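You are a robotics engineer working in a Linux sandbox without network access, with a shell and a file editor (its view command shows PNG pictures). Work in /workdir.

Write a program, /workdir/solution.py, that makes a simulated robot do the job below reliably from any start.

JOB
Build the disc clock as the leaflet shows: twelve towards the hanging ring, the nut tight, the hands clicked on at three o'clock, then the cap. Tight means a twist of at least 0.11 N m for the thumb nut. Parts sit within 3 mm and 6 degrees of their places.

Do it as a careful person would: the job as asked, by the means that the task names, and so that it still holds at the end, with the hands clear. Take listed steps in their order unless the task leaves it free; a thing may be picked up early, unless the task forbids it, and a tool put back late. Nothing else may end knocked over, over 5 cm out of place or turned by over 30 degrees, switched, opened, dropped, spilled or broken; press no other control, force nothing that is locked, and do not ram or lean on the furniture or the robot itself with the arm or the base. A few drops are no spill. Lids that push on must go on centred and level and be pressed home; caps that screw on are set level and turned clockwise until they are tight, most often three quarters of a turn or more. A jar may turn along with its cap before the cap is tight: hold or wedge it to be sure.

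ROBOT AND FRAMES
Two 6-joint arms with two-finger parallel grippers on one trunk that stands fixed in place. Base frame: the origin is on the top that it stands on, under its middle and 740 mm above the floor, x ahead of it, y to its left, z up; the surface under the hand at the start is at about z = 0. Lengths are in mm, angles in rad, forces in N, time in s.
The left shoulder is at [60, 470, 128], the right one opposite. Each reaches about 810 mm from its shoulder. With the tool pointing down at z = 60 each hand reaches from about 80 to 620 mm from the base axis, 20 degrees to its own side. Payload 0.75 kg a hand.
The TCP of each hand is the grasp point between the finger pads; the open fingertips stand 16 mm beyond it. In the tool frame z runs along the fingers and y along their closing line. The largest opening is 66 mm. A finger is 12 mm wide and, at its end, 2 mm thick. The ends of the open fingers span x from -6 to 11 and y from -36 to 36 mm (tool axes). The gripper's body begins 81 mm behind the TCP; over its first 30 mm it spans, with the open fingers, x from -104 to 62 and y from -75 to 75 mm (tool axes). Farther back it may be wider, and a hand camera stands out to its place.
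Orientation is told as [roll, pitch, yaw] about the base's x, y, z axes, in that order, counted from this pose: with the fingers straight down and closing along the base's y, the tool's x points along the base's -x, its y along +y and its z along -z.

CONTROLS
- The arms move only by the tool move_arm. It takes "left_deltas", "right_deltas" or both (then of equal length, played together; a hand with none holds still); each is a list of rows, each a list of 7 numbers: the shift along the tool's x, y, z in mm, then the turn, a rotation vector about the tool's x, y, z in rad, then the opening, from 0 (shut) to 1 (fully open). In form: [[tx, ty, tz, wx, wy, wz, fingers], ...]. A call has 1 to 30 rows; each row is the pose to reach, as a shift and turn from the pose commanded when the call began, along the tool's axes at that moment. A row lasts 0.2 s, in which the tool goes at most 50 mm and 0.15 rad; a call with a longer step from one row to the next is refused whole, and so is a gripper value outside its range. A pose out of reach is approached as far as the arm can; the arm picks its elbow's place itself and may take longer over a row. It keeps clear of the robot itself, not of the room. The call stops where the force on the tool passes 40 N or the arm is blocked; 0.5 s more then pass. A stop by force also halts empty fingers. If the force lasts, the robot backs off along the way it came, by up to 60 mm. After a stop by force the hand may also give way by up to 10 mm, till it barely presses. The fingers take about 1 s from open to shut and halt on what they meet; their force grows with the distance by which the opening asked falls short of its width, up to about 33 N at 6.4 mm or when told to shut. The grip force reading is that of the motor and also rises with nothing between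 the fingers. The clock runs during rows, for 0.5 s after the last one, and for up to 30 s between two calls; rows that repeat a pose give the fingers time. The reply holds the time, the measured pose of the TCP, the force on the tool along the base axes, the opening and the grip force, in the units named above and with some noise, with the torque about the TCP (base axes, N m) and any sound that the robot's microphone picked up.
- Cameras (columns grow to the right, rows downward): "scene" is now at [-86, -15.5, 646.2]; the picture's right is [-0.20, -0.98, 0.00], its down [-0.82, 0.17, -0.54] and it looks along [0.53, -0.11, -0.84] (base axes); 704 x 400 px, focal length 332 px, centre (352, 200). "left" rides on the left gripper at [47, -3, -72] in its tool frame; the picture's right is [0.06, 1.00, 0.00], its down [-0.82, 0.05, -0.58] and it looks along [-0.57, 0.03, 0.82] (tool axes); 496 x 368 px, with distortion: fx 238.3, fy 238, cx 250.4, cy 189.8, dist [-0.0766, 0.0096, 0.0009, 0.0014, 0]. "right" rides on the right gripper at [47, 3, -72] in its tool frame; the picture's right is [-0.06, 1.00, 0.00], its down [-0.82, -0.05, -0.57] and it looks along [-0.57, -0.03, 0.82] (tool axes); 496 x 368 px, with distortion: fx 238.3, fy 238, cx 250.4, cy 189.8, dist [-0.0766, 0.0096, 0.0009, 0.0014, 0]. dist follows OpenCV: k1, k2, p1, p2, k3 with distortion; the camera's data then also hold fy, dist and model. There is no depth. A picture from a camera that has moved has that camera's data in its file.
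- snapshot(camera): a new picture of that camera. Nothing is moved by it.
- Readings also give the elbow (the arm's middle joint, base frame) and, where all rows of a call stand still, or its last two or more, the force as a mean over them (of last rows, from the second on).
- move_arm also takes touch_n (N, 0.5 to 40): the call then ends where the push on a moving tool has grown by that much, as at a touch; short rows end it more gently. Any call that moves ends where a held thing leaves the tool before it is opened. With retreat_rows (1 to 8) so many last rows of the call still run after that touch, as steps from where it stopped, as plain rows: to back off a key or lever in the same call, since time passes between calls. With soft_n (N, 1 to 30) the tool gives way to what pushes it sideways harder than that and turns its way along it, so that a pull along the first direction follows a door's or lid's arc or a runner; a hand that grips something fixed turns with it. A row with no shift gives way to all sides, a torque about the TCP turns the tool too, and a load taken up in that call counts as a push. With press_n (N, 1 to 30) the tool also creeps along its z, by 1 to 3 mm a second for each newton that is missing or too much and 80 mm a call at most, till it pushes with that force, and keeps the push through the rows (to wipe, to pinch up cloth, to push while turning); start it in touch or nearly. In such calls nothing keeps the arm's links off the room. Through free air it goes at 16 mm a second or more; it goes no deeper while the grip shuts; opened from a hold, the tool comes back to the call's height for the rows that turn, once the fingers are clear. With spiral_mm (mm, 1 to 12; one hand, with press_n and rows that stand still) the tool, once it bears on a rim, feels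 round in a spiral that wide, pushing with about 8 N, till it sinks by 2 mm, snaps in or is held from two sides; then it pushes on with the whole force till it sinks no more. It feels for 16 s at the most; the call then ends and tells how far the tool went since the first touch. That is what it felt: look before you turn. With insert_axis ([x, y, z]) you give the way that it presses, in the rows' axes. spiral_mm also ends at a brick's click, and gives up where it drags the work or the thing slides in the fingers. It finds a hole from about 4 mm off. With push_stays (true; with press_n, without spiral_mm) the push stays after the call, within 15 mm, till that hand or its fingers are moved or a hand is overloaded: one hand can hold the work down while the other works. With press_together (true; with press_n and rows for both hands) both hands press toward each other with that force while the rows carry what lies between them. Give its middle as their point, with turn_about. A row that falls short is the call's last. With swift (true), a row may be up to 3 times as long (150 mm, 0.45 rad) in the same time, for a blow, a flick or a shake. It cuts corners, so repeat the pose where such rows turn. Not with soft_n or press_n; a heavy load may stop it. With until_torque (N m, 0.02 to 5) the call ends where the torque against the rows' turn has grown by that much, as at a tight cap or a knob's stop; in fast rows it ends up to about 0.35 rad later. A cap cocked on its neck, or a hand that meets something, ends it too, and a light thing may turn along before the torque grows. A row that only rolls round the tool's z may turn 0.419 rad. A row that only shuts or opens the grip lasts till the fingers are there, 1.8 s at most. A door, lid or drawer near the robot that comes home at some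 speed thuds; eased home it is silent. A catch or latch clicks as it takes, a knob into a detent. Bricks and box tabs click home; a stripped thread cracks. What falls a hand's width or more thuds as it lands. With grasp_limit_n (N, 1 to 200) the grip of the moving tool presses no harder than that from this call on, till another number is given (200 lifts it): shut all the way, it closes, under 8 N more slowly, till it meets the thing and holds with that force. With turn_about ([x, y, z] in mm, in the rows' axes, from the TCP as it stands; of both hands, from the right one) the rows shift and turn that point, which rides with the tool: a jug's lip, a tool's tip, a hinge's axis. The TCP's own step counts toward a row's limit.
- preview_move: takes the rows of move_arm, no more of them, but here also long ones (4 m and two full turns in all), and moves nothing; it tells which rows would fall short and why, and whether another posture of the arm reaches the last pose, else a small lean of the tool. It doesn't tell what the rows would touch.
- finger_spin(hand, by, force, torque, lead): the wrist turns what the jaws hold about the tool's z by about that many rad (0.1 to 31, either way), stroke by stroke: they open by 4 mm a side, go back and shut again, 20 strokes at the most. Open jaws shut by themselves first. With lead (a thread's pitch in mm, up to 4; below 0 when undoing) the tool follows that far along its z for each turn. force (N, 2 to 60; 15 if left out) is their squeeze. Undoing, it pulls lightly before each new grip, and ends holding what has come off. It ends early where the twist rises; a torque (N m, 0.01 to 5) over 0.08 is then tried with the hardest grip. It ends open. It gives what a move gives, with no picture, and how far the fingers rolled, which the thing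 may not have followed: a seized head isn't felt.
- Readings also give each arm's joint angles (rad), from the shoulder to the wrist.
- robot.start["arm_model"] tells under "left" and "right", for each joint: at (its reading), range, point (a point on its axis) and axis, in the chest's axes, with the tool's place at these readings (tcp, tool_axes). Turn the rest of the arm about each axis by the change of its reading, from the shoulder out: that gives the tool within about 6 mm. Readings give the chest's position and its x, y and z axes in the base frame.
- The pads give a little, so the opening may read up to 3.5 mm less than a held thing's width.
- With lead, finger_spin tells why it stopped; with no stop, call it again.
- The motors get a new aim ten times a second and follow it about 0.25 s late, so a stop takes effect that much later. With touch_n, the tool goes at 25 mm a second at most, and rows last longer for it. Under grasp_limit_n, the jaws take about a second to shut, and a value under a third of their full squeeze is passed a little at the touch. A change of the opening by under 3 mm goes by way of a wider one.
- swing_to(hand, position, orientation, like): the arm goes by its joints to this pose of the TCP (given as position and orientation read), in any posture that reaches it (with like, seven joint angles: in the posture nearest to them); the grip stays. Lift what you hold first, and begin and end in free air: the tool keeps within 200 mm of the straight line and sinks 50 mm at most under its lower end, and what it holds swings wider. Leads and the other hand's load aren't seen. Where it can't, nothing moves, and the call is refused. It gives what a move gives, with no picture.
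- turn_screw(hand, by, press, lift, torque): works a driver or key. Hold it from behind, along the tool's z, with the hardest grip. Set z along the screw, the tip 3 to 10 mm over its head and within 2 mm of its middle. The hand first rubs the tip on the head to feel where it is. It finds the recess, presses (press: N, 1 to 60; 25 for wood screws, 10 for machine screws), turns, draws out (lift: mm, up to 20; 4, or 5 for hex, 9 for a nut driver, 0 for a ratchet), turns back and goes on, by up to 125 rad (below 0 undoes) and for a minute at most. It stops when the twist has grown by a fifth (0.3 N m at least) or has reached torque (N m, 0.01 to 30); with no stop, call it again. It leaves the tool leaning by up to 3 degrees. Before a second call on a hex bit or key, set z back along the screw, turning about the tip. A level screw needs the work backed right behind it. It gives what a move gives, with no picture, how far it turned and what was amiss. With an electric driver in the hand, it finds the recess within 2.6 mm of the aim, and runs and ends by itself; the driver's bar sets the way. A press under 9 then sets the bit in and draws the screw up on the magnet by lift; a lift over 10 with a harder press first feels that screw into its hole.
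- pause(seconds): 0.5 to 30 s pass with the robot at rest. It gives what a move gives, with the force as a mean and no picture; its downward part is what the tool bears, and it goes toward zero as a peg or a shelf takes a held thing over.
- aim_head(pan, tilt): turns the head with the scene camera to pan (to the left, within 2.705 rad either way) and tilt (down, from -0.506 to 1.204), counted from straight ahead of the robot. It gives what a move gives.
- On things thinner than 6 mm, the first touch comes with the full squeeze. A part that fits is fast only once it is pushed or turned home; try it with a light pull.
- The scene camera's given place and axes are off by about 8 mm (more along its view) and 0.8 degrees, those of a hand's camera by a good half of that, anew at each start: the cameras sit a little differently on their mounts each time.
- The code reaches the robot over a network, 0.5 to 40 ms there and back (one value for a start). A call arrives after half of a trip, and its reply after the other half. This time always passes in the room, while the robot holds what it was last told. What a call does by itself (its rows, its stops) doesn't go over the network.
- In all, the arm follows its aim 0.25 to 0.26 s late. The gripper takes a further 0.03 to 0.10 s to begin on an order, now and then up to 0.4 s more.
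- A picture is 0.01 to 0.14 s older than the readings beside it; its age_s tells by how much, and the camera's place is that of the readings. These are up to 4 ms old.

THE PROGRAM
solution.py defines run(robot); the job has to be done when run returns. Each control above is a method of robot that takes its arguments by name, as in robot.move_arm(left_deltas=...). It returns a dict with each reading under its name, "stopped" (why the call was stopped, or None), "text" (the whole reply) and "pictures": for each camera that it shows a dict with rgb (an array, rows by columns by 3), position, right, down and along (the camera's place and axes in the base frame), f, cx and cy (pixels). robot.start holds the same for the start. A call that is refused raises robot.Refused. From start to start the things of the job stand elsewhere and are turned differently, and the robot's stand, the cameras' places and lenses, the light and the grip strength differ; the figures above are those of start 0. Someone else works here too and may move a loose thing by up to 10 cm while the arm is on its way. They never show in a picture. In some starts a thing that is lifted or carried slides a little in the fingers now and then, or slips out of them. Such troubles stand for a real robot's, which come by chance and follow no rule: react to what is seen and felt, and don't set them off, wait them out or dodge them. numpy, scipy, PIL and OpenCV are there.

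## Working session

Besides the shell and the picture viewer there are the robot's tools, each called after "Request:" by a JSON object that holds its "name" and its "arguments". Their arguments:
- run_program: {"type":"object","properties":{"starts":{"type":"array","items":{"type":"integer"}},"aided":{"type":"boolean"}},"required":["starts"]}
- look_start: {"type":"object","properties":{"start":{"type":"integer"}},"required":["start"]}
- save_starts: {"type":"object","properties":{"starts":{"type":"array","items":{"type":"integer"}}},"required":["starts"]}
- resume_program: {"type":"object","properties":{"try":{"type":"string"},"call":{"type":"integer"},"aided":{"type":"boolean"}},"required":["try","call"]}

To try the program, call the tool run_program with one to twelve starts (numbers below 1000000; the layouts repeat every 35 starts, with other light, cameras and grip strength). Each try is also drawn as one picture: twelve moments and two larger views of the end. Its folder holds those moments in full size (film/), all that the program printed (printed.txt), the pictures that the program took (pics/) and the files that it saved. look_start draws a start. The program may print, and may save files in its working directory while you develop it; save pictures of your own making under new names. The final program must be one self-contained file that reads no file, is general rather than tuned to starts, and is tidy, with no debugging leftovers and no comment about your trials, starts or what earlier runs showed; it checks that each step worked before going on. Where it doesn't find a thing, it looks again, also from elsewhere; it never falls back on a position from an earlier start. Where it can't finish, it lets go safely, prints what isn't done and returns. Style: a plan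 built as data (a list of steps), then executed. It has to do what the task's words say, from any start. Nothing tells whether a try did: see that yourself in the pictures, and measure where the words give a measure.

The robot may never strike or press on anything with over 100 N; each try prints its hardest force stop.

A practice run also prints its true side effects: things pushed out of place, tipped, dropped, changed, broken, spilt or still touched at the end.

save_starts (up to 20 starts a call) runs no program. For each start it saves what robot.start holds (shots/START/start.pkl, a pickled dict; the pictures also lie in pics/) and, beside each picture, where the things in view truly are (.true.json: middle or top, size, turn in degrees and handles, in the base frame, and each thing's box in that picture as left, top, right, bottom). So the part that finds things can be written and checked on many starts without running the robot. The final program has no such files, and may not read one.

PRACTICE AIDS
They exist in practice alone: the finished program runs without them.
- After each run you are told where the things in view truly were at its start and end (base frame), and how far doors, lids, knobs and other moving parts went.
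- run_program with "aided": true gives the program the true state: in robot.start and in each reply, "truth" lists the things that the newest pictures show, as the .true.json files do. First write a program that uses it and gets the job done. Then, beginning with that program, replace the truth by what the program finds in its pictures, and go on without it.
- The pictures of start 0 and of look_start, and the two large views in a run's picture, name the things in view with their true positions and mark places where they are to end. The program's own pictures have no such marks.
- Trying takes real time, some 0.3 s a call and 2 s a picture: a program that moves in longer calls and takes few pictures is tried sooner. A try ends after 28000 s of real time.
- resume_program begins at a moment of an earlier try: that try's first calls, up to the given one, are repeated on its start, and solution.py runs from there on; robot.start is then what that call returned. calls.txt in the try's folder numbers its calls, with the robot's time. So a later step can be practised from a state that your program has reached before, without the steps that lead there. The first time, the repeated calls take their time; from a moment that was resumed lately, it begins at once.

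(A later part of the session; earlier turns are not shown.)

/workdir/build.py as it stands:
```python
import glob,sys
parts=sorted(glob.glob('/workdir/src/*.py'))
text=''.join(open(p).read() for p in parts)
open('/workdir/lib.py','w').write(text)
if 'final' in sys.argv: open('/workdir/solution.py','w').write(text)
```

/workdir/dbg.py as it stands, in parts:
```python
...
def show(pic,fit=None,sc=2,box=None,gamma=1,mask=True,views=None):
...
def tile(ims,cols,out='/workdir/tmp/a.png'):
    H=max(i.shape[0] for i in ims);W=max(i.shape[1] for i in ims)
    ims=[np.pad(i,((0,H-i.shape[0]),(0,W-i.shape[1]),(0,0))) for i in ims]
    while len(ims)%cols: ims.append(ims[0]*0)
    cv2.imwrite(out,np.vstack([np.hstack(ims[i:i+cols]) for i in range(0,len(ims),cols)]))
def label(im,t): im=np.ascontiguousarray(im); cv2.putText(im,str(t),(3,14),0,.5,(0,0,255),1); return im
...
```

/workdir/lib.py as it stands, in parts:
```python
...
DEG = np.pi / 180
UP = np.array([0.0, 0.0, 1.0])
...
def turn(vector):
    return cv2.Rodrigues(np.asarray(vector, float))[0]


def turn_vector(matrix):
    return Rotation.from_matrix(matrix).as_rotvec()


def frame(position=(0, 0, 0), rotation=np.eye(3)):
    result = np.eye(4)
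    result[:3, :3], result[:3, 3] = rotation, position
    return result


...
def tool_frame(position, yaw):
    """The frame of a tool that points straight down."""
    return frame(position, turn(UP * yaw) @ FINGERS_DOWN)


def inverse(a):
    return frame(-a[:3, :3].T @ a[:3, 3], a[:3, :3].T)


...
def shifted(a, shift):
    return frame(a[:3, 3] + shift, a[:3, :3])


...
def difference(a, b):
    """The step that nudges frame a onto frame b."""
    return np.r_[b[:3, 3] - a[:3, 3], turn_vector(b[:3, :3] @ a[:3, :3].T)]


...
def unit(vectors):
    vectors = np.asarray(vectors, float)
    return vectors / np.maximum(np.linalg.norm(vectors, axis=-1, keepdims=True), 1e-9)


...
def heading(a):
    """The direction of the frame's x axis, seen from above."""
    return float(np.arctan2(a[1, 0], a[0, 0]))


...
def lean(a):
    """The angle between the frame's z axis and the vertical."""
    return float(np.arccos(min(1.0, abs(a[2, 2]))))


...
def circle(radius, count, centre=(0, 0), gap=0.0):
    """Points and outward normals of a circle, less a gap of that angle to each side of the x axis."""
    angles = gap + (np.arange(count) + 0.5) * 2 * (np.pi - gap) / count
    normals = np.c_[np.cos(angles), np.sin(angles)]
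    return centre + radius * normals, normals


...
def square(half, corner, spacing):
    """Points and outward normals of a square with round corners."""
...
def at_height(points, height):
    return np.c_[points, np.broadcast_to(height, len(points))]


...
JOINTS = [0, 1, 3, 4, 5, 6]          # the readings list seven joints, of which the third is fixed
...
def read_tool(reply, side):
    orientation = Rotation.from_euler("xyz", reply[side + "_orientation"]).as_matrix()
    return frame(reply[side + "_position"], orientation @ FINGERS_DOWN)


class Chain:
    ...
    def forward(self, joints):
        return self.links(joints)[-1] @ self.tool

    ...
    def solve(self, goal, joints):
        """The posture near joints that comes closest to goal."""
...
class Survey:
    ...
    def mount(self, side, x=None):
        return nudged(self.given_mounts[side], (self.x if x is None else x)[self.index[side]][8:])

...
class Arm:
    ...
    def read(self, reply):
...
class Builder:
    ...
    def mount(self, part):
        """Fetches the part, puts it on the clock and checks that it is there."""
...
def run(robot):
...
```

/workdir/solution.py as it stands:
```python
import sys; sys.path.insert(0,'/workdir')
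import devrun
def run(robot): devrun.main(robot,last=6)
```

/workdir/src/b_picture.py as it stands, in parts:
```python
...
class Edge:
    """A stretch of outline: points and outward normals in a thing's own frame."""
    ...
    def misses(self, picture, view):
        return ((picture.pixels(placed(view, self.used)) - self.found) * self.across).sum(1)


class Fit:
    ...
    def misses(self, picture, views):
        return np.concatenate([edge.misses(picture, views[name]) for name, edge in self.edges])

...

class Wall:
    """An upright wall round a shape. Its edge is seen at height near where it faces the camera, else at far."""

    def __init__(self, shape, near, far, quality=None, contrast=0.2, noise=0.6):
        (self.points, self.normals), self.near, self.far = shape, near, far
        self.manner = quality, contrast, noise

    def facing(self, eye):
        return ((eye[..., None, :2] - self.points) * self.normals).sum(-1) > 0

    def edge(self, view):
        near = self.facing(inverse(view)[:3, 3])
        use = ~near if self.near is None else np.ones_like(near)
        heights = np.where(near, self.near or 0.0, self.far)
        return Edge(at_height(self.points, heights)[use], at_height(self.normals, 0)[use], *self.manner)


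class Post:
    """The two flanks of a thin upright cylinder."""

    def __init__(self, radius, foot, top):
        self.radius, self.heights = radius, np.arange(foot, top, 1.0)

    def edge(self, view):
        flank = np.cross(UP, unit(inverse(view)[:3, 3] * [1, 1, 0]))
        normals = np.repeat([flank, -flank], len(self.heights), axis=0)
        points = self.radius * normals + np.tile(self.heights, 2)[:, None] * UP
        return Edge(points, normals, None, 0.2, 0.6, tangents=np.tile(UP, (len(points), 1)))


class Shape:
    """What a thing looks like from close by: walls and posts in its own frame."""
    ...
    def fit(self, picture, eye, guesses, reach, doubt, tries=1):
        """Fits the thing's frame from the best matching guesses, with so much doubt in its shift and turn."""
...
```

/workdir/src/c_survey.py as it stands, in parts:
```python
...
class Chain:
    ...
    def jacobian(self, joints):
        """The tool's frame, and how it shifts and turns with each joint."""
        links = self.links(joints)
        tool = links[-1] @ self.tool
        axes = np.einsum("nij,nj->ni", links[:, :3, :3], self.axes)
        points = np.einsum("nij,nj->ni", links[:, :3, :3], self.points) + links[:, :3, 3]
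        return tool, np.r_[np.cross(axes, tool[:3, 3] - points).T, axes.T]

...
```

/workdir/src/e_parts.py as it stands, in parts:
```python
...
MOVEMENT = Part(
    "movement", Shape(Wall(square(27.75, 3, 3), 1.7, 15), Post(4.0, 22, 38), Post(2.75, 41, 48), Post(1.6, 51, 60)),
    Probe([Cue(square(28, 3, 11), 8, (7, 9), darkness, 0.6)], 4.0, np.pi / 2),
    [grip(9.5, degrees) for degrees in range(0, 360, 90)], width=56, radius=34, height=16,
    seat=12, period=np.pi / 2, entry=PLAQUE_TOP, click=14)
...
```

```bash
cd /workdir; tail -3 runs/022_start8/calls.txt | cut -c1-200; cat > an20.py <<'E'
import sys,pickle,numpy as np
from lib import *
np.set_printoptions(precision=2,suppress=True,linewidth=200)
def load(run):
    pics,calls=pickle.load(open(f'runs/{run}/log.pkl','rb'))
    S=pickle.load(open(f'runs/{run}/step0.pkl','rb'))['S']
    return pics,calls,S
def cmds(run,side='right'):
    pics,calls,S=load(run); ch=S.chains[side]
    st=int(run.split('start')[1])%35
    s0=pickle.load(open(f'shots/{st}/start.pkl','rb'))
    T=tool_frame(np.array(s0[side+'_position']),0); q=ch.zero.copy(); out=[]
    for n,k,a,r in calls:
        rows=a.get(side+'_deltas')
        if rows:
            qs=[]
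            for row in rows:
                G=T@frame(row[:3],turn(row[3:6])); q=ch.solve(G,q); qs.append(q)
            T=G
            m=ch.solve(read_tool(r,side),np.array(r[side+'_joint angles'])[JOINTS])
            out.append((n,np.array(qs),m,r))
    return out,ch
if __name__=='__main__':
    out,ch=cmds(sys.argv[1]); a,b=int(sys.argv[2]),int(sys.argv[3])
    pq=pm=None
    for n,qs,m,r in out:
        if a<=n<=b: print(n,len(qs),'dcmd',((qs[-1]-pq)/DEG)[[0,1,2,4]],'dmeas',((m-pm)/DEG)[[0,1,2,4]],'e',((qs[-1]-m)/DEG)[[0,1,2,4]],r['right_ft_force'])
        pq,pm=qs[-1],m
E
python3 an20.py 022_start8 73 95; python3 an20.py 022_start1 49 63
```

```text
97 189.6 s move_arm
98 192.5 s move_arm
99 192.5 s snapshot
73 3 dcmd [-0.84 -2.32  1.71 -1.25] dmeas [-0.18 -1.1   2.03 -1.33] e [-0.6  -1.88  0.65 -0.85] [0.5, 5.1, 0.1]
74 10 dcmd [-0.01  1.83  0.4  -0.88] dmeas [-0.23  0.02  0.45 -0.44] e [-0.38 -0.07  0.6  -1.29] [-0.3, 0.7, 1.7]
75 10 dcmd [ 0.11  0.39 -0.01 -0.46] dmeas [ 0.26  0.47  0.23 -0.82] e [-0.53 -0.14  0.37 -0.92] [-1.1, -1.6, 0.3]
76 10 dcmd [-0.07 -0.05 -0.1   0.17] dmeas [-0.38 -0.35  0.35  0.06] e [-0.22  0.16 -0.08 -0.81] [-0.7, 0.6, 2.4]
77 10 dcmd [ 0.08  0.09 -0.19  0.1 ] dmeas [ 0.07  0.34 -0.66  0.4 ] e [-0.21 -0.09  0.4  -1.1 ] [-0.1, 0.5, 1.3]
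78 10 dcmd [ 0.04 -0.02  0.03 -0.03] dmeas [ 0.24 -0.35  0.73 -0.82] e [-0.41  0.24 -0.31 -0.31] [-0.9, 0.2, 0.9]
79 4 dcmd [-0.02  0.19 -0.63 -0.09] dmeas [-0.02  0.43 -0.42  0.53] e [-0.41 -0.01 -0.52 -0.93] [-0.7, -3.6, -0.9]
80 4 dcmd [ 0.    0.09  1.19 -0.67] dmeas [-0.02 -0.05  1.07 -0.96] e [-0.4   0.13 -0.4  -0.64] [0.3, 1.0, 0.4]
81 5 dcmd [ 0.    0.22  0.5  -0.82] dmeas [-0.02  0.36 -0.08 -0.29] e [-0.38 -0.01  0.18 -1.17] [-0.5, -1.7, 1.2]
82 4 dcmd [ 0.    0.13  0.42 -0.45] dmeas [-0.04  0.13  0.11 -0.29] e [-0.34 -0.01  0.5  -1.33] [-0.4, 0.8, 0.7]
83 4 dcmd [ 0.1   0.08  0.19 -0.27] dmeas [ 0.03  0.03  0.44 -0.58] e [-0.27  0.04  0.25 -1.02] [0.3, -0.4, 1.7]
84 4 dcmd [-0.1   0.12  0.28 -0.4 ] dmeas [ 0.01  0.1   0.47 -0.45] e [-0.38  0.07  0.05 -0.97] [-0.2, 1.0, 1.7]
85 4 dcmd [ 0.    0.16  0.35 -0.52] dmeas [-0.01  0.17  0.21 -0.38] e [-0.38  0.06  0.2  -1.11] [-0.1, -0.1, 1.5]
86 4 dcmd [ 0.    0.13  0.27 -0.41] dmeas [-0.02  0.26  0.38 -0.46] e [-0.36 -0.07  0.1  -1.05] [-0.4, -1.1, 0.8]
87 4 dcmd [ 0.    0.23  0.44 -0.66] dmeas [-0.01  0.28  0.04 -0.49] e [-0.35 -0.12  0.5  -1.23] [-0.6, -0.5, 1.0]
88 4 dcmd [ 0.   -0.66  0.31 -0.44] dmeas [-0.04  0.01  0.06 -0.06] e [-0.3  -0.79  0.75 -1.6 ] [0.5, 0.1, 1.1]
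89 30 dcmd [ 0.2   0.   -0.    1.04] dmeas [ 0.16 -0.01  1.06 -0.26] e [-0.26 -0.78 -0.32 -0.3 ] [1.2, 5.3, 0.4]
90 6 dcmd [-0.2   1.13  0.5  -1.88] dmeas [-0.1   0.53  0.28 -1.08] e [-0.36 -0.18 -0.1  -1.1 ] [-1.2, -3.3, 0.7]
91 5 dcmd [ 0.    0.38  0.57 -0.95] dmeas [ 0.04  0.08  0.34 -0.96] e [-0.4   0.12  0.12 -1.08] [-0.1, -0.3, 1.7]
92 4 dcmd [-0.    0.15  0.21 -0.37] dmeas [-0.06  0.16 -0.01 -0.15] e [-0.34  0.12  0.34 -1.3 ] [0.2, -1.2, 2.2]
93 4 dcmd [ 0.1   0.09  0.12 -0.2 ] dmeas [ 0.02 -0.03  0.54 -0.62] e [-0.26  0.24 -0.07 -0.89] [-0.1, 0.1, 2.1]
94 4 dcmd [-0.1   0.1   0.14 -0.24] dmeas [ 0.01  0.18 -0.01 -0.17] e [-0.37  0.16  0.07 -0.96] [0.1, 0.2, 1.2]
95 6 dcmd [ 0.29 -0.73 -0.56  0.35] dmeas [-0.06  0.19 -0.21  0.54] e [-0.02 -0.77 -0.28 -1.14] [-0.2, -3.0, -1.4]
49 8 dcmd [ 0.33  1.51  7.48 -7.91] dmeas [ 0.32 -0.23  8.45 -8.33] e [ 0.12  0.14 -0.29 -0.76] [-0.3, 0.5, 0.1]
50 10 dcmd [-0.54  0.25  0.2  -0.74] dmeas [ 0.    0.58  0.02 -0.9 ] e [-0.42 -0.2  -0.1  -0.61] [0.2, -0.3, 1.1]
51 10 dcmd [-0.01  0.    0.19  0.15] dmeas [-0.11 -0.15  0.74  0.03] e [-0.33 -0.04 -0.65 -0.49] [-1.2, -4.0, -0.5]
52 10 dcmd [ 0.05  0.08 -0.27  0.06] dmeas [ 0.05  0.39 -1.18  0.59] e [-0.33 -0.35  0.26 -1.03] [-0.6, -3.5, -0.4]
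53 10 dcmd [ 0.02 -0.08  0.21 -0.16] dmeas [ 0.22 -0.11  0.28 -0.35] e [-0.53 -0.32  0.19 -0.84] [0.1, -1.1, 0.0]
54 10 dcmd [-0.04 -0.03  0.09 -0.03] dmeas [-0.23 -0.24  0.81 -0.36] e [-0.35 -0.11 -0.53 -0.51] [-0.4, 1.8, -0.7]
55 10 dcmd [ 0.01  0.02 -0.09  0.05] dmeas [ 0.02  0.28 -0.44  0.38] e [-0.36 -0.36 -0.18 -0.85] [-0.6, -3.9, -0.8]
56 10 dcmd [ 0.01 -0.03 -0.   -0.03] dmeas [ 0.06  0.27 -1.12  0.42] e [-0.41 -0.66  0.93 -1.29] [0.1, 0.5, 0.5]
57 10 dcmd [-0.   -0.06  0.16 -0.08] dmeas [ 0.15 -0.94  1.58 -0.84] e [-0.57  0.23 -0.49 -0.53] [-0.3, 0.1, 0.9]
58 5 dcmd [-0.02  0.08 -0.97  0.33] dmeas [-0.17  0.36 -0.7   0.41] e [-0.42 -0.05 -0.76 -0.61] [-1.4, -5.6, -0.9]
59 30 dcmd [ 0.21  0.   -0.    0.25] dmeas [-0.14  0.46 -0.05 -0.31] e [-0.08 -0.51 -0.72 -0.04] [0.8, 3.5, 0.0]
60 5 dcmd [ 0.33 -0.94  1.47 -1.29] dmeas [ 0.04 -0.09  1.13 -0.83] e [ 0.22 -1.36 -0.37 -0.5 ] [0.9, 5.5, 0.0]
61 4 dcmd [ 0.    1.38  0.42 -0.69] dmeas [ 0.09  0.51 -0.28  0.01] e [ 0.13 -0.49  0.33 -1.21] [-0.4, -6.1, 0.2]
62 4 dcmd [-0.03 -1.19  0.42 -0.55] dmeas [ 0.04 -0.09  0.13 -0.46] e [ 0.06 -1.59  0.61 -1.3 ] [0.4, 3.0, -0.8]
63 6 dcmd [-0.2   2.25 -0.32  0.47] dmeas [-0.02  0.06  0.61 -0.64] e [-0.12  0.6  -0.31 -0.19] [1.1, 3.0, 6.2]
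```

```bash
cd /workdir; cat > pv.py <<'E'
"""pv.py run n[,n..] [scale] [x0,y0,x1,y1] [gamma] [cols]: logged pictures with their fits"""
import sys,pickle,numpy as np,cv2
from dbg import *
def main(items,sc=2,box=None,gamma=1,cols=2,dots=True):
    ims=[];cache={}
    for run,n in items:
        if run not in cache: cache[run]=pickle.load(open(f'/workdir/runs/{run}/log.pkl','rb'))[0]
        p=[p for p in cache[run] if p.n==n][-1]
        im=show(p,None,sc,None,gamma,mask=False)
        if dots:
            for (f,fr,q),c in zip(p.fits,[(0,255,0),(0,0,255),(255,255,0),(255,0,255)]*3):
                for a in f: cv2.circle(im,tuple(int(v) for v in (a+.5)*sc),1,c,-1)
        if box: im=im[int(box[1]*sc):int(box[3]*sc),int(box[0]*sc):int(box[2]*sc)]
        ims.append(label(im,f'{run} #{n}'))
    tile(ims,cols)
if __name__=='__main__':
    a=sys.argv; items=[(x.split(':')[0],int(n)) for x in a[1].split('+') for n in x.split(':')[1].split(',')]
    main(items,float(a[2]) if len(a)>2 else 1.5,[int(v) for v in a[3].split(',')] if len(a)>3 and a[3]!='-' else None,float(a[4]) if len(a)>4 else 1,int(a[5]) if len(a)>5 else 2,len(a)<7)
E
python3 pv.py 022_start1:45,48+022_start8:35+022_start26:43 2 100,40,400,330 0.6
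```

```text
(no output)
```

View /workdir/tmp/a.png

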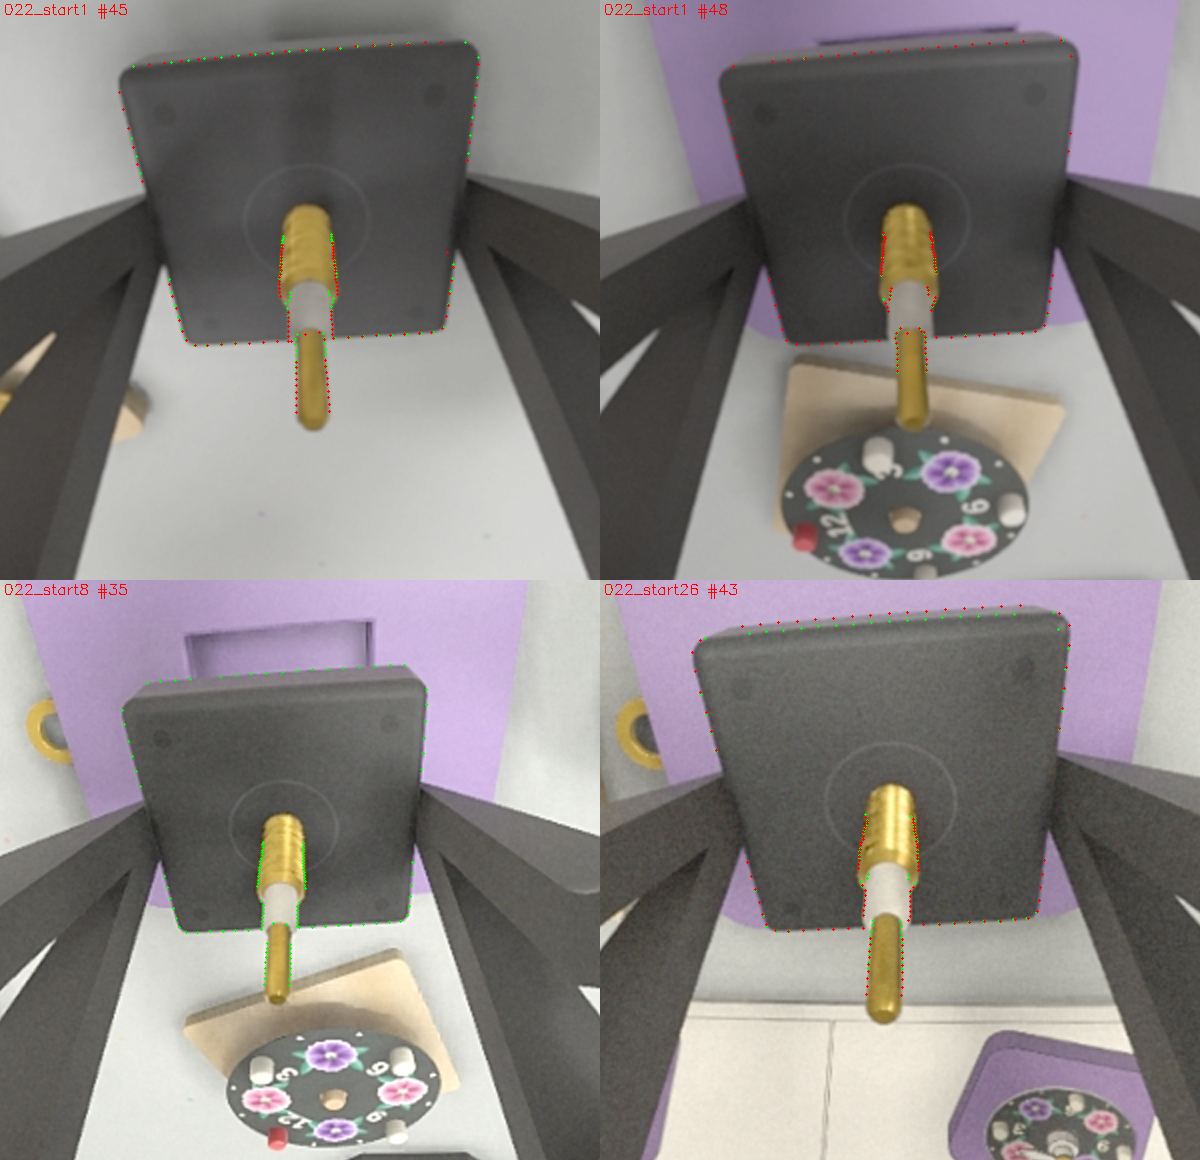

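```bash
cd /workdir; cat > an21.py <<'E'
from an20 import *
for run in sys.argv[1:]:
    out,ch=cmds(run); A=[];b=[];fz=[]
    pq=ch.zero
    for n,qs,m,r in out:
        seq=np.vstack([pq,qs]); pq=qs[-1]
        if abs(r['right_ft_force'][2])>3.2: continue
        # last monotone run of each joint
        run_=np.zeros(6)
        for j in range(6):
            d=np.diff(seq[:,j]); d=d[np.abs(d)>0.01*DEG][::-1]
            if len(d):
                k=np.argmax(np.r_[np.sign(d)!=np.sign(d[0]),True]); run_[j]=d[:k].sum()
        J=ch.jacobian(m)[1]; Ji=np.linalg.inv(J)
        for j in range(6):
            if abs(run_[j])>1.2*DEG:
                row=np.zeros(6+3+3+6+1); row[j]=np.sign(run_[j]); row[6:9]=Ji[j,:3]/DEG
                if j in(1,2): row[8+j]=J[2,j]/(500 if j==1 else 300)
                row[12+j]=0.0; row[-1]=j
                A.append(row); b.append((qs[-1]-m)[j]/DEG)
                row[11]=(j==4)
    A=np.array(A); b=np.array(b); js=A[:,-1]; A=A[:,:12]
    x=np.linalg.lstsq(np.vstack([A,np.diag([0]*6+[.03]*3+[.1]*3)]),np.r_[b,np.zeros(12)],rcond=None)[0]; res=b-A@x
    print(run,'play',x[:6],'shift',x[6:9],'sag',x[9:12],'sd',np.array([res[js==j].std() if (js==j).any() else 0 for j in range(6)]),[int((js==j).sum()) for j in range(6)])
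E
python3 an21.py 022_start8 022_start1 022_start26; python3 - <<'E'
import pickle,numpy as np
for k in (1,8,26):
    s=pickle.load(open(f'/workdir/shots/{k}/start.pkl','rb')); print(k,s['right_position'],s['right_orientation'],s['left_position'],s['pictures']['right']['f'],s['pictures']['right']['rgb'].shape)
pics,calls=pickle.load(open('/workdir/runs/022_start8/log.pkl','rb'))
print([c[3] for c in calls if c[0]==45][0])
E
```

```text
022_start8 play [ 0.26  0.73  0.3   0.13 -0.01  0.31] shift [ 0.2   0.52 -5.11] sag [ 1.08  0.42 -0.16] sd [0.14 0.2  0.3  0.13 0.26 0.2 ] [24, 38, 36, 13, 37, 10]
022_start1 play [0.39 0.5  0.48 0.07 0.24 0.25] shift [ 1.39  1.92 -4.31] sag [ 1.31 -0.14 -0.44] sd [0.2  0.34 0.41 0.11 0.27 0.22] [24, 29, 29, 12, 26, 10]
022_start26 play [0.27 0.85 0.6  0.15 0.03 0.15] shift [ -1.19   2.78 -11.19] sag [ 1.47  0.37 -0.01] sd [0.18 0.35 0.57 0.14 0.39 0.28] [26, 36, 36, 15, 37, 15]
1 [327.8, -259.9, 263.4] [-0.012, 0.016, 0.003] [335.2, 108.5, 214.2] 238.3 (368, 496, 3)
8 [291.9, -200.0, 278.7] [-0.013, 0.012, 0.005] [331.7, 120.2, 214.4] 238.3 (368, 496, 3)
26 [342.6, -79.2, 213.7] [-0.017, 0.014, 0.009] [301.6, 185.7, 258.2] 238.3 (368, 496, 3)
{'stopped': None, 'text': "clock: 93.8\nleft_position: [277.4, 378.7, 227.1]\nleft_orientation: [-0.016, -0.012, -0.01]\nleft_ft_force: [0.0, 0.0, -0.2]\nleft_mean force: [0.02, -0.12, 0.27]\nleft_ft_torque: [-0.01, 0.0, 0.0]\nleft_gripper_width: 65.9\nleft_grasp_force: 0.1\nleft_joint angles: [0.387, -0.419, 0.0, 1.988, 0.01, 1.555, 0.377]\nleft_elbow: [-3.0, 495.9, 425.9]\nright_position: [171.5, 39.4, 36.3]\nright_orientation: [-0.026, 0.005, 1.684]\nright_ft_force: [0.1, 1.0, 7.6]\nright_mean force: [-0.34, 0.24, 7.73]\nright_ft_torque: [-0.01, -0.02, -0.1]\nright_gripper_width: 55.1\nright_grasp_force: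 25.3\nright_joint angles: [1.367, 0.675, 0.0, 1.197, -0.028, 1.265, -0.311]\nright_elbow: [108.0, -241.0, 325.0]\nright joints allow a turn about the tool's z of: [3.316, -2.618]\nchest position: [-0.0, -0.0, 128.1]\nchest axes: [[1.0, 0.0, 0.0], [0.0, 1.0, 0.0], [0.0, 0.0, 1.0]]\nhead pan, tilt: [-0.002, 1.121]\nheard: snap", 'clock': 93.8, 'left_position': [277.4, 378.7, 227.1], 'left_orientation': [-0.016, -0.012, -0.01], 'left_ft_force': [0.0, 0.0, -0.2], 'left_mean force': [0.02, -0.12, 0.27], 'left_ft_torque': [-0.01, 0.0, 0.0], 'left_gripper_width': 65.9, 'left_grasp_force': 0.1, 'left_joint angles': [0.387, -0.419, 0.0, 1.988, 0.01, 1.555, 0.377], 'left_elbow': [-3.0, 495.9, 425.9], 'right_position': [171.5, 39.4, 36.3], 'right_orientation': [-0.026, 0.005, 1.684], 'right_ft_force': [0.1, 1.0, 7.6], 'right_mean force': [-0.34, 0.24, 7.73], 'right_ft_torque': [-0.01, -0.02, -0.1], 'right_gripper_width': 55.1, 'right_grasp_force': 25.3, 'right_joint angles': [1.367, 0.675, 0.0, 1.197, -0.028, 1.265, -0.311], 'right_elbow': [108.0, -241.0, 325.0], "right joints allow a turn about the tool's z of": [3.316, -2.618], 'chest position': [-0.0, -0.0, 128.1], 'chest axes': [[1.0, 0.0, 0.0], [0.0, 1.0, 0.0], [0.0, 0.0, 1.0]], 'head pan, tilt': [-0.002, 1.121], 'heard': 'snap'}
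```

```bash
cd /workdir; python3 - <<'E'
import pickle,numpy as np
from lib import *
np.set_printoptions(precision=2,suppress=True,linewidth=200)
for r,n in (('022_start1',45),('022_start8',35),('022_start26',43)):
    pics,calls=pickle.load(open(f'/workdir/runs/{r}/log.pkl','rb'))
    p=[p for p in pics if p.n==n][-1]; print(p.focal,p.centre,p.rgb.shape,p.mount[:3,3],turn_vector(p.mount[:3,:3]),p.width)
    S=pickle.load(open(f'runs/{r}/step0.pkl','rb'))['S']; print(S.given_mounts['right'][:3,3])
E
grep measure_f runs/022_start*/log.txt
```

```text
[238.3 238. ] [250.4 189.8] (368, 496, 3) [ 40.51   0.72 -70.41] [-0.47 -0.49  1.58] 54.8
[ 47.65   3.07 -72.49]
[238.3 238. ] [250.4 189.8] (368, 496, 3) [ 49.74   6.06 -78.19] [-0.47 -0.49  1.58] 55.1
[ 47.56   2.88 -73.08]
[238.3 238. ] [250.4 189.8] (368, 496, 3) [ 38.29   4.23 -66.84] [-0.46 -0.5   1.58] 54.8
[ 47.49   2.88 -72.7 ]
runs/022_start1/log.txt:   6 measure_fingers True [-0.7  3.8  0.9]
runs/022_start1/log.txt:  16 measure_fingers True [-7.1 -1.7  2.1]
runs/022_start26/log.txt:   6 measure_fingers True [-3.8 -0.9 -0.2]
runs/022_start26/log.txt:  23 measure_fingers True [-8.9  1.3  6. ]
runs/022_start8/log.txt:   6 measure_fingers True [ 2.6  3.4 -9.1]
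runs/022_start8/log.txt:  16 measure_fingers True [ 1.9  3.5 -5.2]
```

```bash
cd /workdir; cat > ex1.py <<'E'
import sys; sys.path.insert(0,'/workdir')
import os,pickle,numpy as np
from lib import *
def run(robot):
    here=os.getcwd(); os.chdir('/workdir'); from an20 import cmds
    out,ch=cmds('022_start1'); os.chdir(here)
    q=[qs[-1] for n,qs,m,r in out if n==49][0]
    T0=shifted(ch.forward(q),UP*45); q0=ch.solve(T0,q); cur=[q]
    def send(qs):
        o=inverse(ch.forward(cur[0])); rows=[]
        for a in qs:
            s=o@ch.forward(a); rows.append([*s[:3,3].tolist(),*turn_vector(s[:3,:3]).tolist(),0.])
        r=robot.move_arm(right_deltas=rows); cur[0]=qs[-1]
        return difference(T0,read_tool(r,'right')),r
    send([q0]*3)
    up=lambda h:ch.solve(shifted(T0,UP*h),q0)
    D=np.array([1.0,-1.5,-1.5,1.5,1.5,0])*DEG; tang=D*[1,0,0,1,0,0]
    P={'detour4':[q0+D*s for s in(.6,1,1,.75,.5,.25,0,0,0)],
       'detour1':[q0+D*s for s in(1,1,1,0,0,0)],
       'det2x2':[q0+2*D*s for s in(1,1,1,.5,0,0,0)],
       'det2x6':[q0+2*D*s for s in(1,1,5/6,4/6,.5,2/6,1/6,0,0,0)],
       'det3dec':[q0+3*D*s for s in(.6,1,1,.6,.33,.17,.07,0,0,0)],
       'up25x2':[up(25*s)+tang*s for s in(1,1,1,.5,0,0,0)],
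       'up25x5':[up(25*s)+tang*s for s in(1,1,.8,.6,.4,.2,0,0,0)],
       'dither':[q0+D*s for s in(1.5,-1.3,1.1,-.9,.75,-.6,.45,-.3,.15,0,0,0)],
       'creep':[q0+D*s for s in(1,1,*np.linspace(.9,0,12),0,0)]}
    R={k:[] for k in P}
    for i in range(10):
        for k,p in P.items(): R[k].append(send(p)[0])
    rad=unit((T0[:3,3]-ch.shoulder)*[1,1,0]); B=np.array([rad,np.cross(UP,rad),UP])
    for k,v in R.items():
        v=np.array(v); tip=(v[:,:3]+np.cross(v[:,3:],-16*UP))@B.T
        print(k,'mean',tip.mean(0).round(1),'sd',tip.std(0).round(2),'rad',tip[:,0].round(1))
E
echo "import sys; sys.path.insert(0,'/workdir')
from ex1 import run" > solution.py
```

```text
(no output)
```

Request:
{"name": "resume_program", "arguments": {"try": "022_start1", "call": 49}}

```text
start 1: the program crashed; ended at 118 s after 4 calls; force stops 0; side effects: ck works is still touched; picture: runs/023_start1/film.png
truly, at the start (base frame, mm): clock plaque middle [161.0, 51.0, 10.0], turned -179.0 degrees; rubber spacer middle [81.0, -215.0, 10.0], turned -131.0 degrees; painted dial middle [174.0, 235.0, 35.0], turned -80.0 degrees; brass washer middle [273.0, -260.0, 18.0], turned -90.0 degrees; clock movement middle [386.0, -234.0, 31.0], turned -112.0 degrees; thumb nut middle [191.0, -286.0, 14.0], turned 46.0 degrees; hour hand middle [138.0, -194.0, 21.0], turned -90.0 degrees; minute hand middle [147.0, -125.0, 21.0], turned -90.0 degrees; centre cap middle [282.0, -167.0, 15.0], turned 162.0 degrees; clock leaflet middle [433.0, 48.0, 133.0], turned -92.0 degrees; dial rest middle [174.0, 235.0, 18.0], turned -105.0 degrees; clock parts board middle [198.0, -185.0, 12.0], turned -90.0 degrees
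truly, at the end (base frame, mm): clock plaque middle [161.0, 51.0, 10.0], turned -179.0 degrees; rubber spacer middle [81.0, -215.0, 10.0], turned -131.0 degrees; painted dial middle [174.0, 235.0, 35.0], turned -80.0 degrees; clock movement middle [156.0, 61.0, 106.0], turned 91.0 degrees; thumb nut middle [191.0, -286.0, 14.0], turned 46.0 degrees; hour hand middle [138.0, -194.0, 21.0], turned -90.0 degrees; minute hand middle [147.0, -125.0, 21.0], turned -90.0 degrees; dial rest middle [174.0, 235.0, 18.0], turned -105.0 degrees; clock parts board middle [198.0, -185.0, 12.0], turned -90.0 degrees; clock leaflet middle [433.0, 48.0, 133.0], turned -92.0 degrees
Traceback (most recent call last):
  File "/workdir/ex1.py", line 29, in run
    for k,p in P.items(): R[k].append(send(p)[0])
                                      ~~~~^^^
  File "/workdir/ex1.py", line 13, in send
    r=robot.move_arm(right_deltas=rows); cur[0]=qs[-1]
Refused: row 1 steps farther than a row can; nothing moved
```

```bash
cd /workdir; python3 - <<'E'
s=open('ex1.py').read()
s=s.replace("for s in(1,1,1,.5,0,0,0)],\n       'det2x6':[q0+2*D*s for s in(1,1,5/6","for s in(.5,1,1,.5,0,0,0)],\n       'det2x6':[q0+2*D*s for s in(.5,1,1,5/6").replace("for s in(.6,1,1,.6,.33","for s in(.33,.66,1,1,.6,.33").replace("for s in(1.5,-1.3,1.1,-.9,.75,-.6,.45,-.3,.15,0,0,0)","for s in(.8,-.7,.65,-.6,.5,-.4,.3,-.2,.1,0,0,0)")
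open('ex1.py','w').write(s)
E
```

```text
(no output)
```

Request:
{"name": "resume_program", "arguments": {"try": "022_start1", "call": 49}}

```text
start 1: the program ran to its end; ended at 337 s after 91 calls; force stops 0; side effects: ck works is still touched; picture: runs/024_start1/film.png
truly, at the start (base frame, mm): clock plaque middle [161.0, 51.0, 10.0], turned -179.0 degrees; rubber spacer middle [81.0, -215.0, 10.0], turned -131.0 degrees; painted dial middle [174.0, 235.0, 35.0], turned -80.0 degrees; brass washer middle [273.0, -260.0, 18.0], turned -90.0 degrees; clock movement middle [386.0, -234.0, 31.0], turned -112.0 degrees; thumb nut middle [191.0, -286.0, 14.0], turned 46.0 degrees; hour hand middle [138.0, -194.0, 21.0], turned -90.0 degrees; minute hand middle [147.0, -125.0, 21.0], turned -90.0 degrees; centre cap middle [282.0, -167.0, 15.0], turned 162.0 degrees; clock leaflet middle [433.0, 48.0, 133.0], turned -92.0 degrees; dial rest middle [174.0, 235.0, 18.0], turned -105.0 degrees; clock parts board middle [198.0, -185.0, 12.0], turned -90.0 degrees
truly, at the end (base frame, mm): clock plaque middle [161.0, 51.0, 10.0], turned -179.0 degrees; rubber spacer middle [81.0, -215.0, 10.0], turned -131.0 degrees; painted dial middle [174.0, 235.0, 35.0], turned -80.0 degrees; clock movement middle [155.0, 62.0, 102.0], turned 91.0 degrees; thumb nut middle [191.0, -286.0, 14.0], turned 46.0 degrees; hour hand middle [138.0, -194.0, 21.0], turned -90.0 degrees; minute hand middle [147.0, -125.0, 21.0], turned -90.0 degrees; dial rest middle [174.0, 235.0, 18.0], turned -105.0 degrees; clock parts board middle [198.0, -185.0, 12.0], turned -90.0 degrees; clock leaflet middle [433.0, 48.0, 133.0], turned -92.0 degrees
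detour4 mean [-2.9  4.1 -3.3] sd [0.63 0.53 1.68] rad [-3.4 -2.7 -3.3 -3.8 -1.8 -3.  -3.6 -2.9 -2.  -2.5]
detour1 mean [-1.9  4.7 -1.8] sd [0.99 1.23 1.45] rad [-2.1 -1.1 -2.4 -0.5 -2.1 -1.2 -1.5 -1.2 -3.9 -3.1]
det2x2 mean [-2.1  3.4 -0.2] sd [1.34 1.32 1.54] rad [-0.3 -0.9 -2.6 -1.2 -4.6 -3.  -2.3 -3.1 -2.5 -0.1]
det2x6 mean [-1.9  4.3 -0.4] sd [0.78 0.85 1.3 ] rad [-2.4 -1.9 -1.4 -2.2 -2.8 -2.7 -0.3 -1.7 -2.4 -0.8]
det3dec mean [-2.1  4.6 -1.2] sd [0.85 0.69 1.16] rad [-2.3 -3.4 -1.6 -1.7 -0.4 -3.  -1.6 -2.9 -2.5 -1.5]
up25x2 mean [-2.5  4.5 -6.9] sd [0.87 1.04 2.71] rad [-2.9 -2.9 -1.  -2.5 -2.8 -3.8 -0.9 -3.2 -2.4 -2.2]
up25x5 mean [ -3.1   4.5 -10.5] sd [0.91 0.68 2.79] rad [-4.3 -3.  -2.4 -2.5 -3.6 -3.4 -3.4 -4.6 -2.6 -1.3]
dither mean [ -4.3   1.9 -10.7] sd [1.2  1.18 3.17] rad [-5.8 -3.2 -2.1 -4.4 -4.5 -4.3 -6.6 -4.2 -4.3 -3.7]
creep mean [-3.   4.6 -4.1] sd [0.73 0.6  2.39] rad [-3.6 -2.  -2.5 -3.1 -3.3 -3.2 -4.6 -2.3 -2.7 -2.3]
```

```bash
cd /workdir
python3 - <<'E'
import re
s=open('src/b_picture.py').read()
old=s[s.index("class Wall:"):s.index("class Post:")]
new='''class Wall:
    """An upright wall round a shape.

    Its edge is seen at height near where it faces the camera, else at height far; None leaves that side out.
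    """

    def __init__(self, shape, near, far, quality=None, contrast=0.2, noise=0.6):
        (self.points, self.normals), self.heights = shape, np.array([far, near], float)
        self.manner = quality, contrast, noise

    def edge(self, view):
        facing = ((inverse(view)[:2, 3] - self.points) * self.normals).sum(1) > 0
        heights = self.heights[facing.astype(int)]
        use = np.isfinite(heights)
        return Edge(at_height(self.points, heights)[use], at_height(self.normals, 0)[use], *self.manner)


'''
s=s.replace(old,new); open('src/b_picture.py','w').write(s)
s=open('src/e_parts.py').read()
s=s.replace('''"movement", Shape(Wall(square(27.75, 3, 3), 1.7, 15), Post(4.0, 22, 38), Post(2.75, 41, 48), Post(1.6, 51, 60)),''',
'''"movement", Shape(Wall(square(27.75, 3, 3), None, 15), Post(4.0, 22, 38), Post(2.75, 41, 48), Post(1.6, 51, 59),
                      Wall(circle(4, 16), 17, None), Wall(circle(2.75, 14), 39, None), Wall(circle(1.6, 10), 48, 60)),''')
open('src/e_parts.py','w').write(s)
E
python3 build.py; cat > t30.py <<'E'
from dbg import *
import pickle
ims=[]
for run,ns in (('022_start1',(45,48,37,39)),('022_start8',(33,35,28,50)),('022_start26',(41,43,59))):
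    pics,calls=pickle.load(open(f'runs/{run}/log.pkl','rb'))
    for n in ns:
        p=[p for p in pics if p.n==n][-1]; p.rgb=p.rgb.astype('f4'); g=p.fits[0][1]
        inhand=abs(g[2,2]+1)<.1
        g=frame(g[:3,3],turn(UP*heading(g))@(np.diag([1,-1,-1.]) if inhand else np.eye(3)))
        f=MOVEMENT.shape.fit(p,p.mount if inhand else p.camera,[g],(3,8),[2,.8,1,.015,.04,.05] if inhand else [2,2,1.2,.04,.04,.05])
        print(run,n,f.frame[:3,3],round(lean(f.frame)/DEG,1),round(f.quality,2),[ (len(e.used),round(float(np.mean(e.misses(p,inverse(p.mount if inhand else p.camera)@f.frame))),1) if len(e.used) else 0) for _,e in f.edges])
E
python3 t30.py
```

```text
022_start1 45 [ 3.39 -0.09 22.76] 0.2 0.95 [(43, 0.1), (32, -0.3), (14, -0.3), (16, -0.4), (8, 0.4), (6, 0.2), (10, -0.9)]
022_start1 48 [ 3.41 -0.03 22.9 ] 0.3 0.9 [(42, 0.1), (32, -0.1), (14, -0.5), (16, -0.3), (8, 0.5), (6, 0.1), (10, -0.2)]
022_start1 37 [ 385.16 -236.41    1.66] 0.8 0.85 [(64, -0.0), (32, 0.3), (14, -1.3), (16, -0.8), (7, 0.3), (6, -0.7), (10, -0.6)]
022_start1 39 [ 384.88 -237.04    1.51] 0.4 0.96 [(55, -0.1), (32, -0.1), (14, -0.6), (16, -0.3), (8, 0.0), (6, 0.0), (10, -0.0)]
022_start8 33 [ 2.19 -0.15 24.33] 0.3 0.93 [(41, 0.1), (32, 0.3), (13, -0.1), (16, -0.4), (7, 0.3), (7, -0.1), (10, -0.9)]
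022_start8 35 [ 2.29 -0.14 24.38] 0.3 0.95 [(42, 0.1), (32, 0.1), (14, 0.1), (16, -0.4), (7, 0.4), (7, 0.1), (10, -0.8)]
022_start8 28 [ 281.42 -112.3     9.29] 0.4 0.96 [(53, 0.0), (32, 0.3), (14, -0.2), (16, -0.1), (8, 0.2), (7, -0.4), (10, -0.6)]
022_start8 50 [172.76  33.1   15.11] 0.5 0.91 [(54, -0.1), (32, 0.2), (14, -0.1), (16, -0.6), (7, 1.0), (7, -0.3), (10, 0.2)]
022_start26 41 [ 3.04 -0.12 23.03] 0.6 0.95 [(41, -0.0), (32, -0.2), (14, -0.2), (16, -0.6), (7, 0.4), (7, 0.3), (10, -1.1)]
022_start26 43 [ 3.03 -0.15 23.05] 0.6 0.91 [(41, 0.0), (32, 0.1), (14, -0.2), (16, -0.6), (7, 0.7), (7, 0.1), (10, -1.2)]
022_start26 59 [214.07  74.88  14.47] 0.4 0.88 [(54, 0.0), (32, 0.5), (14, -0.3), (16, -0.3), (7, 0.8), (6, 0.1), (10, -0.3)]
```

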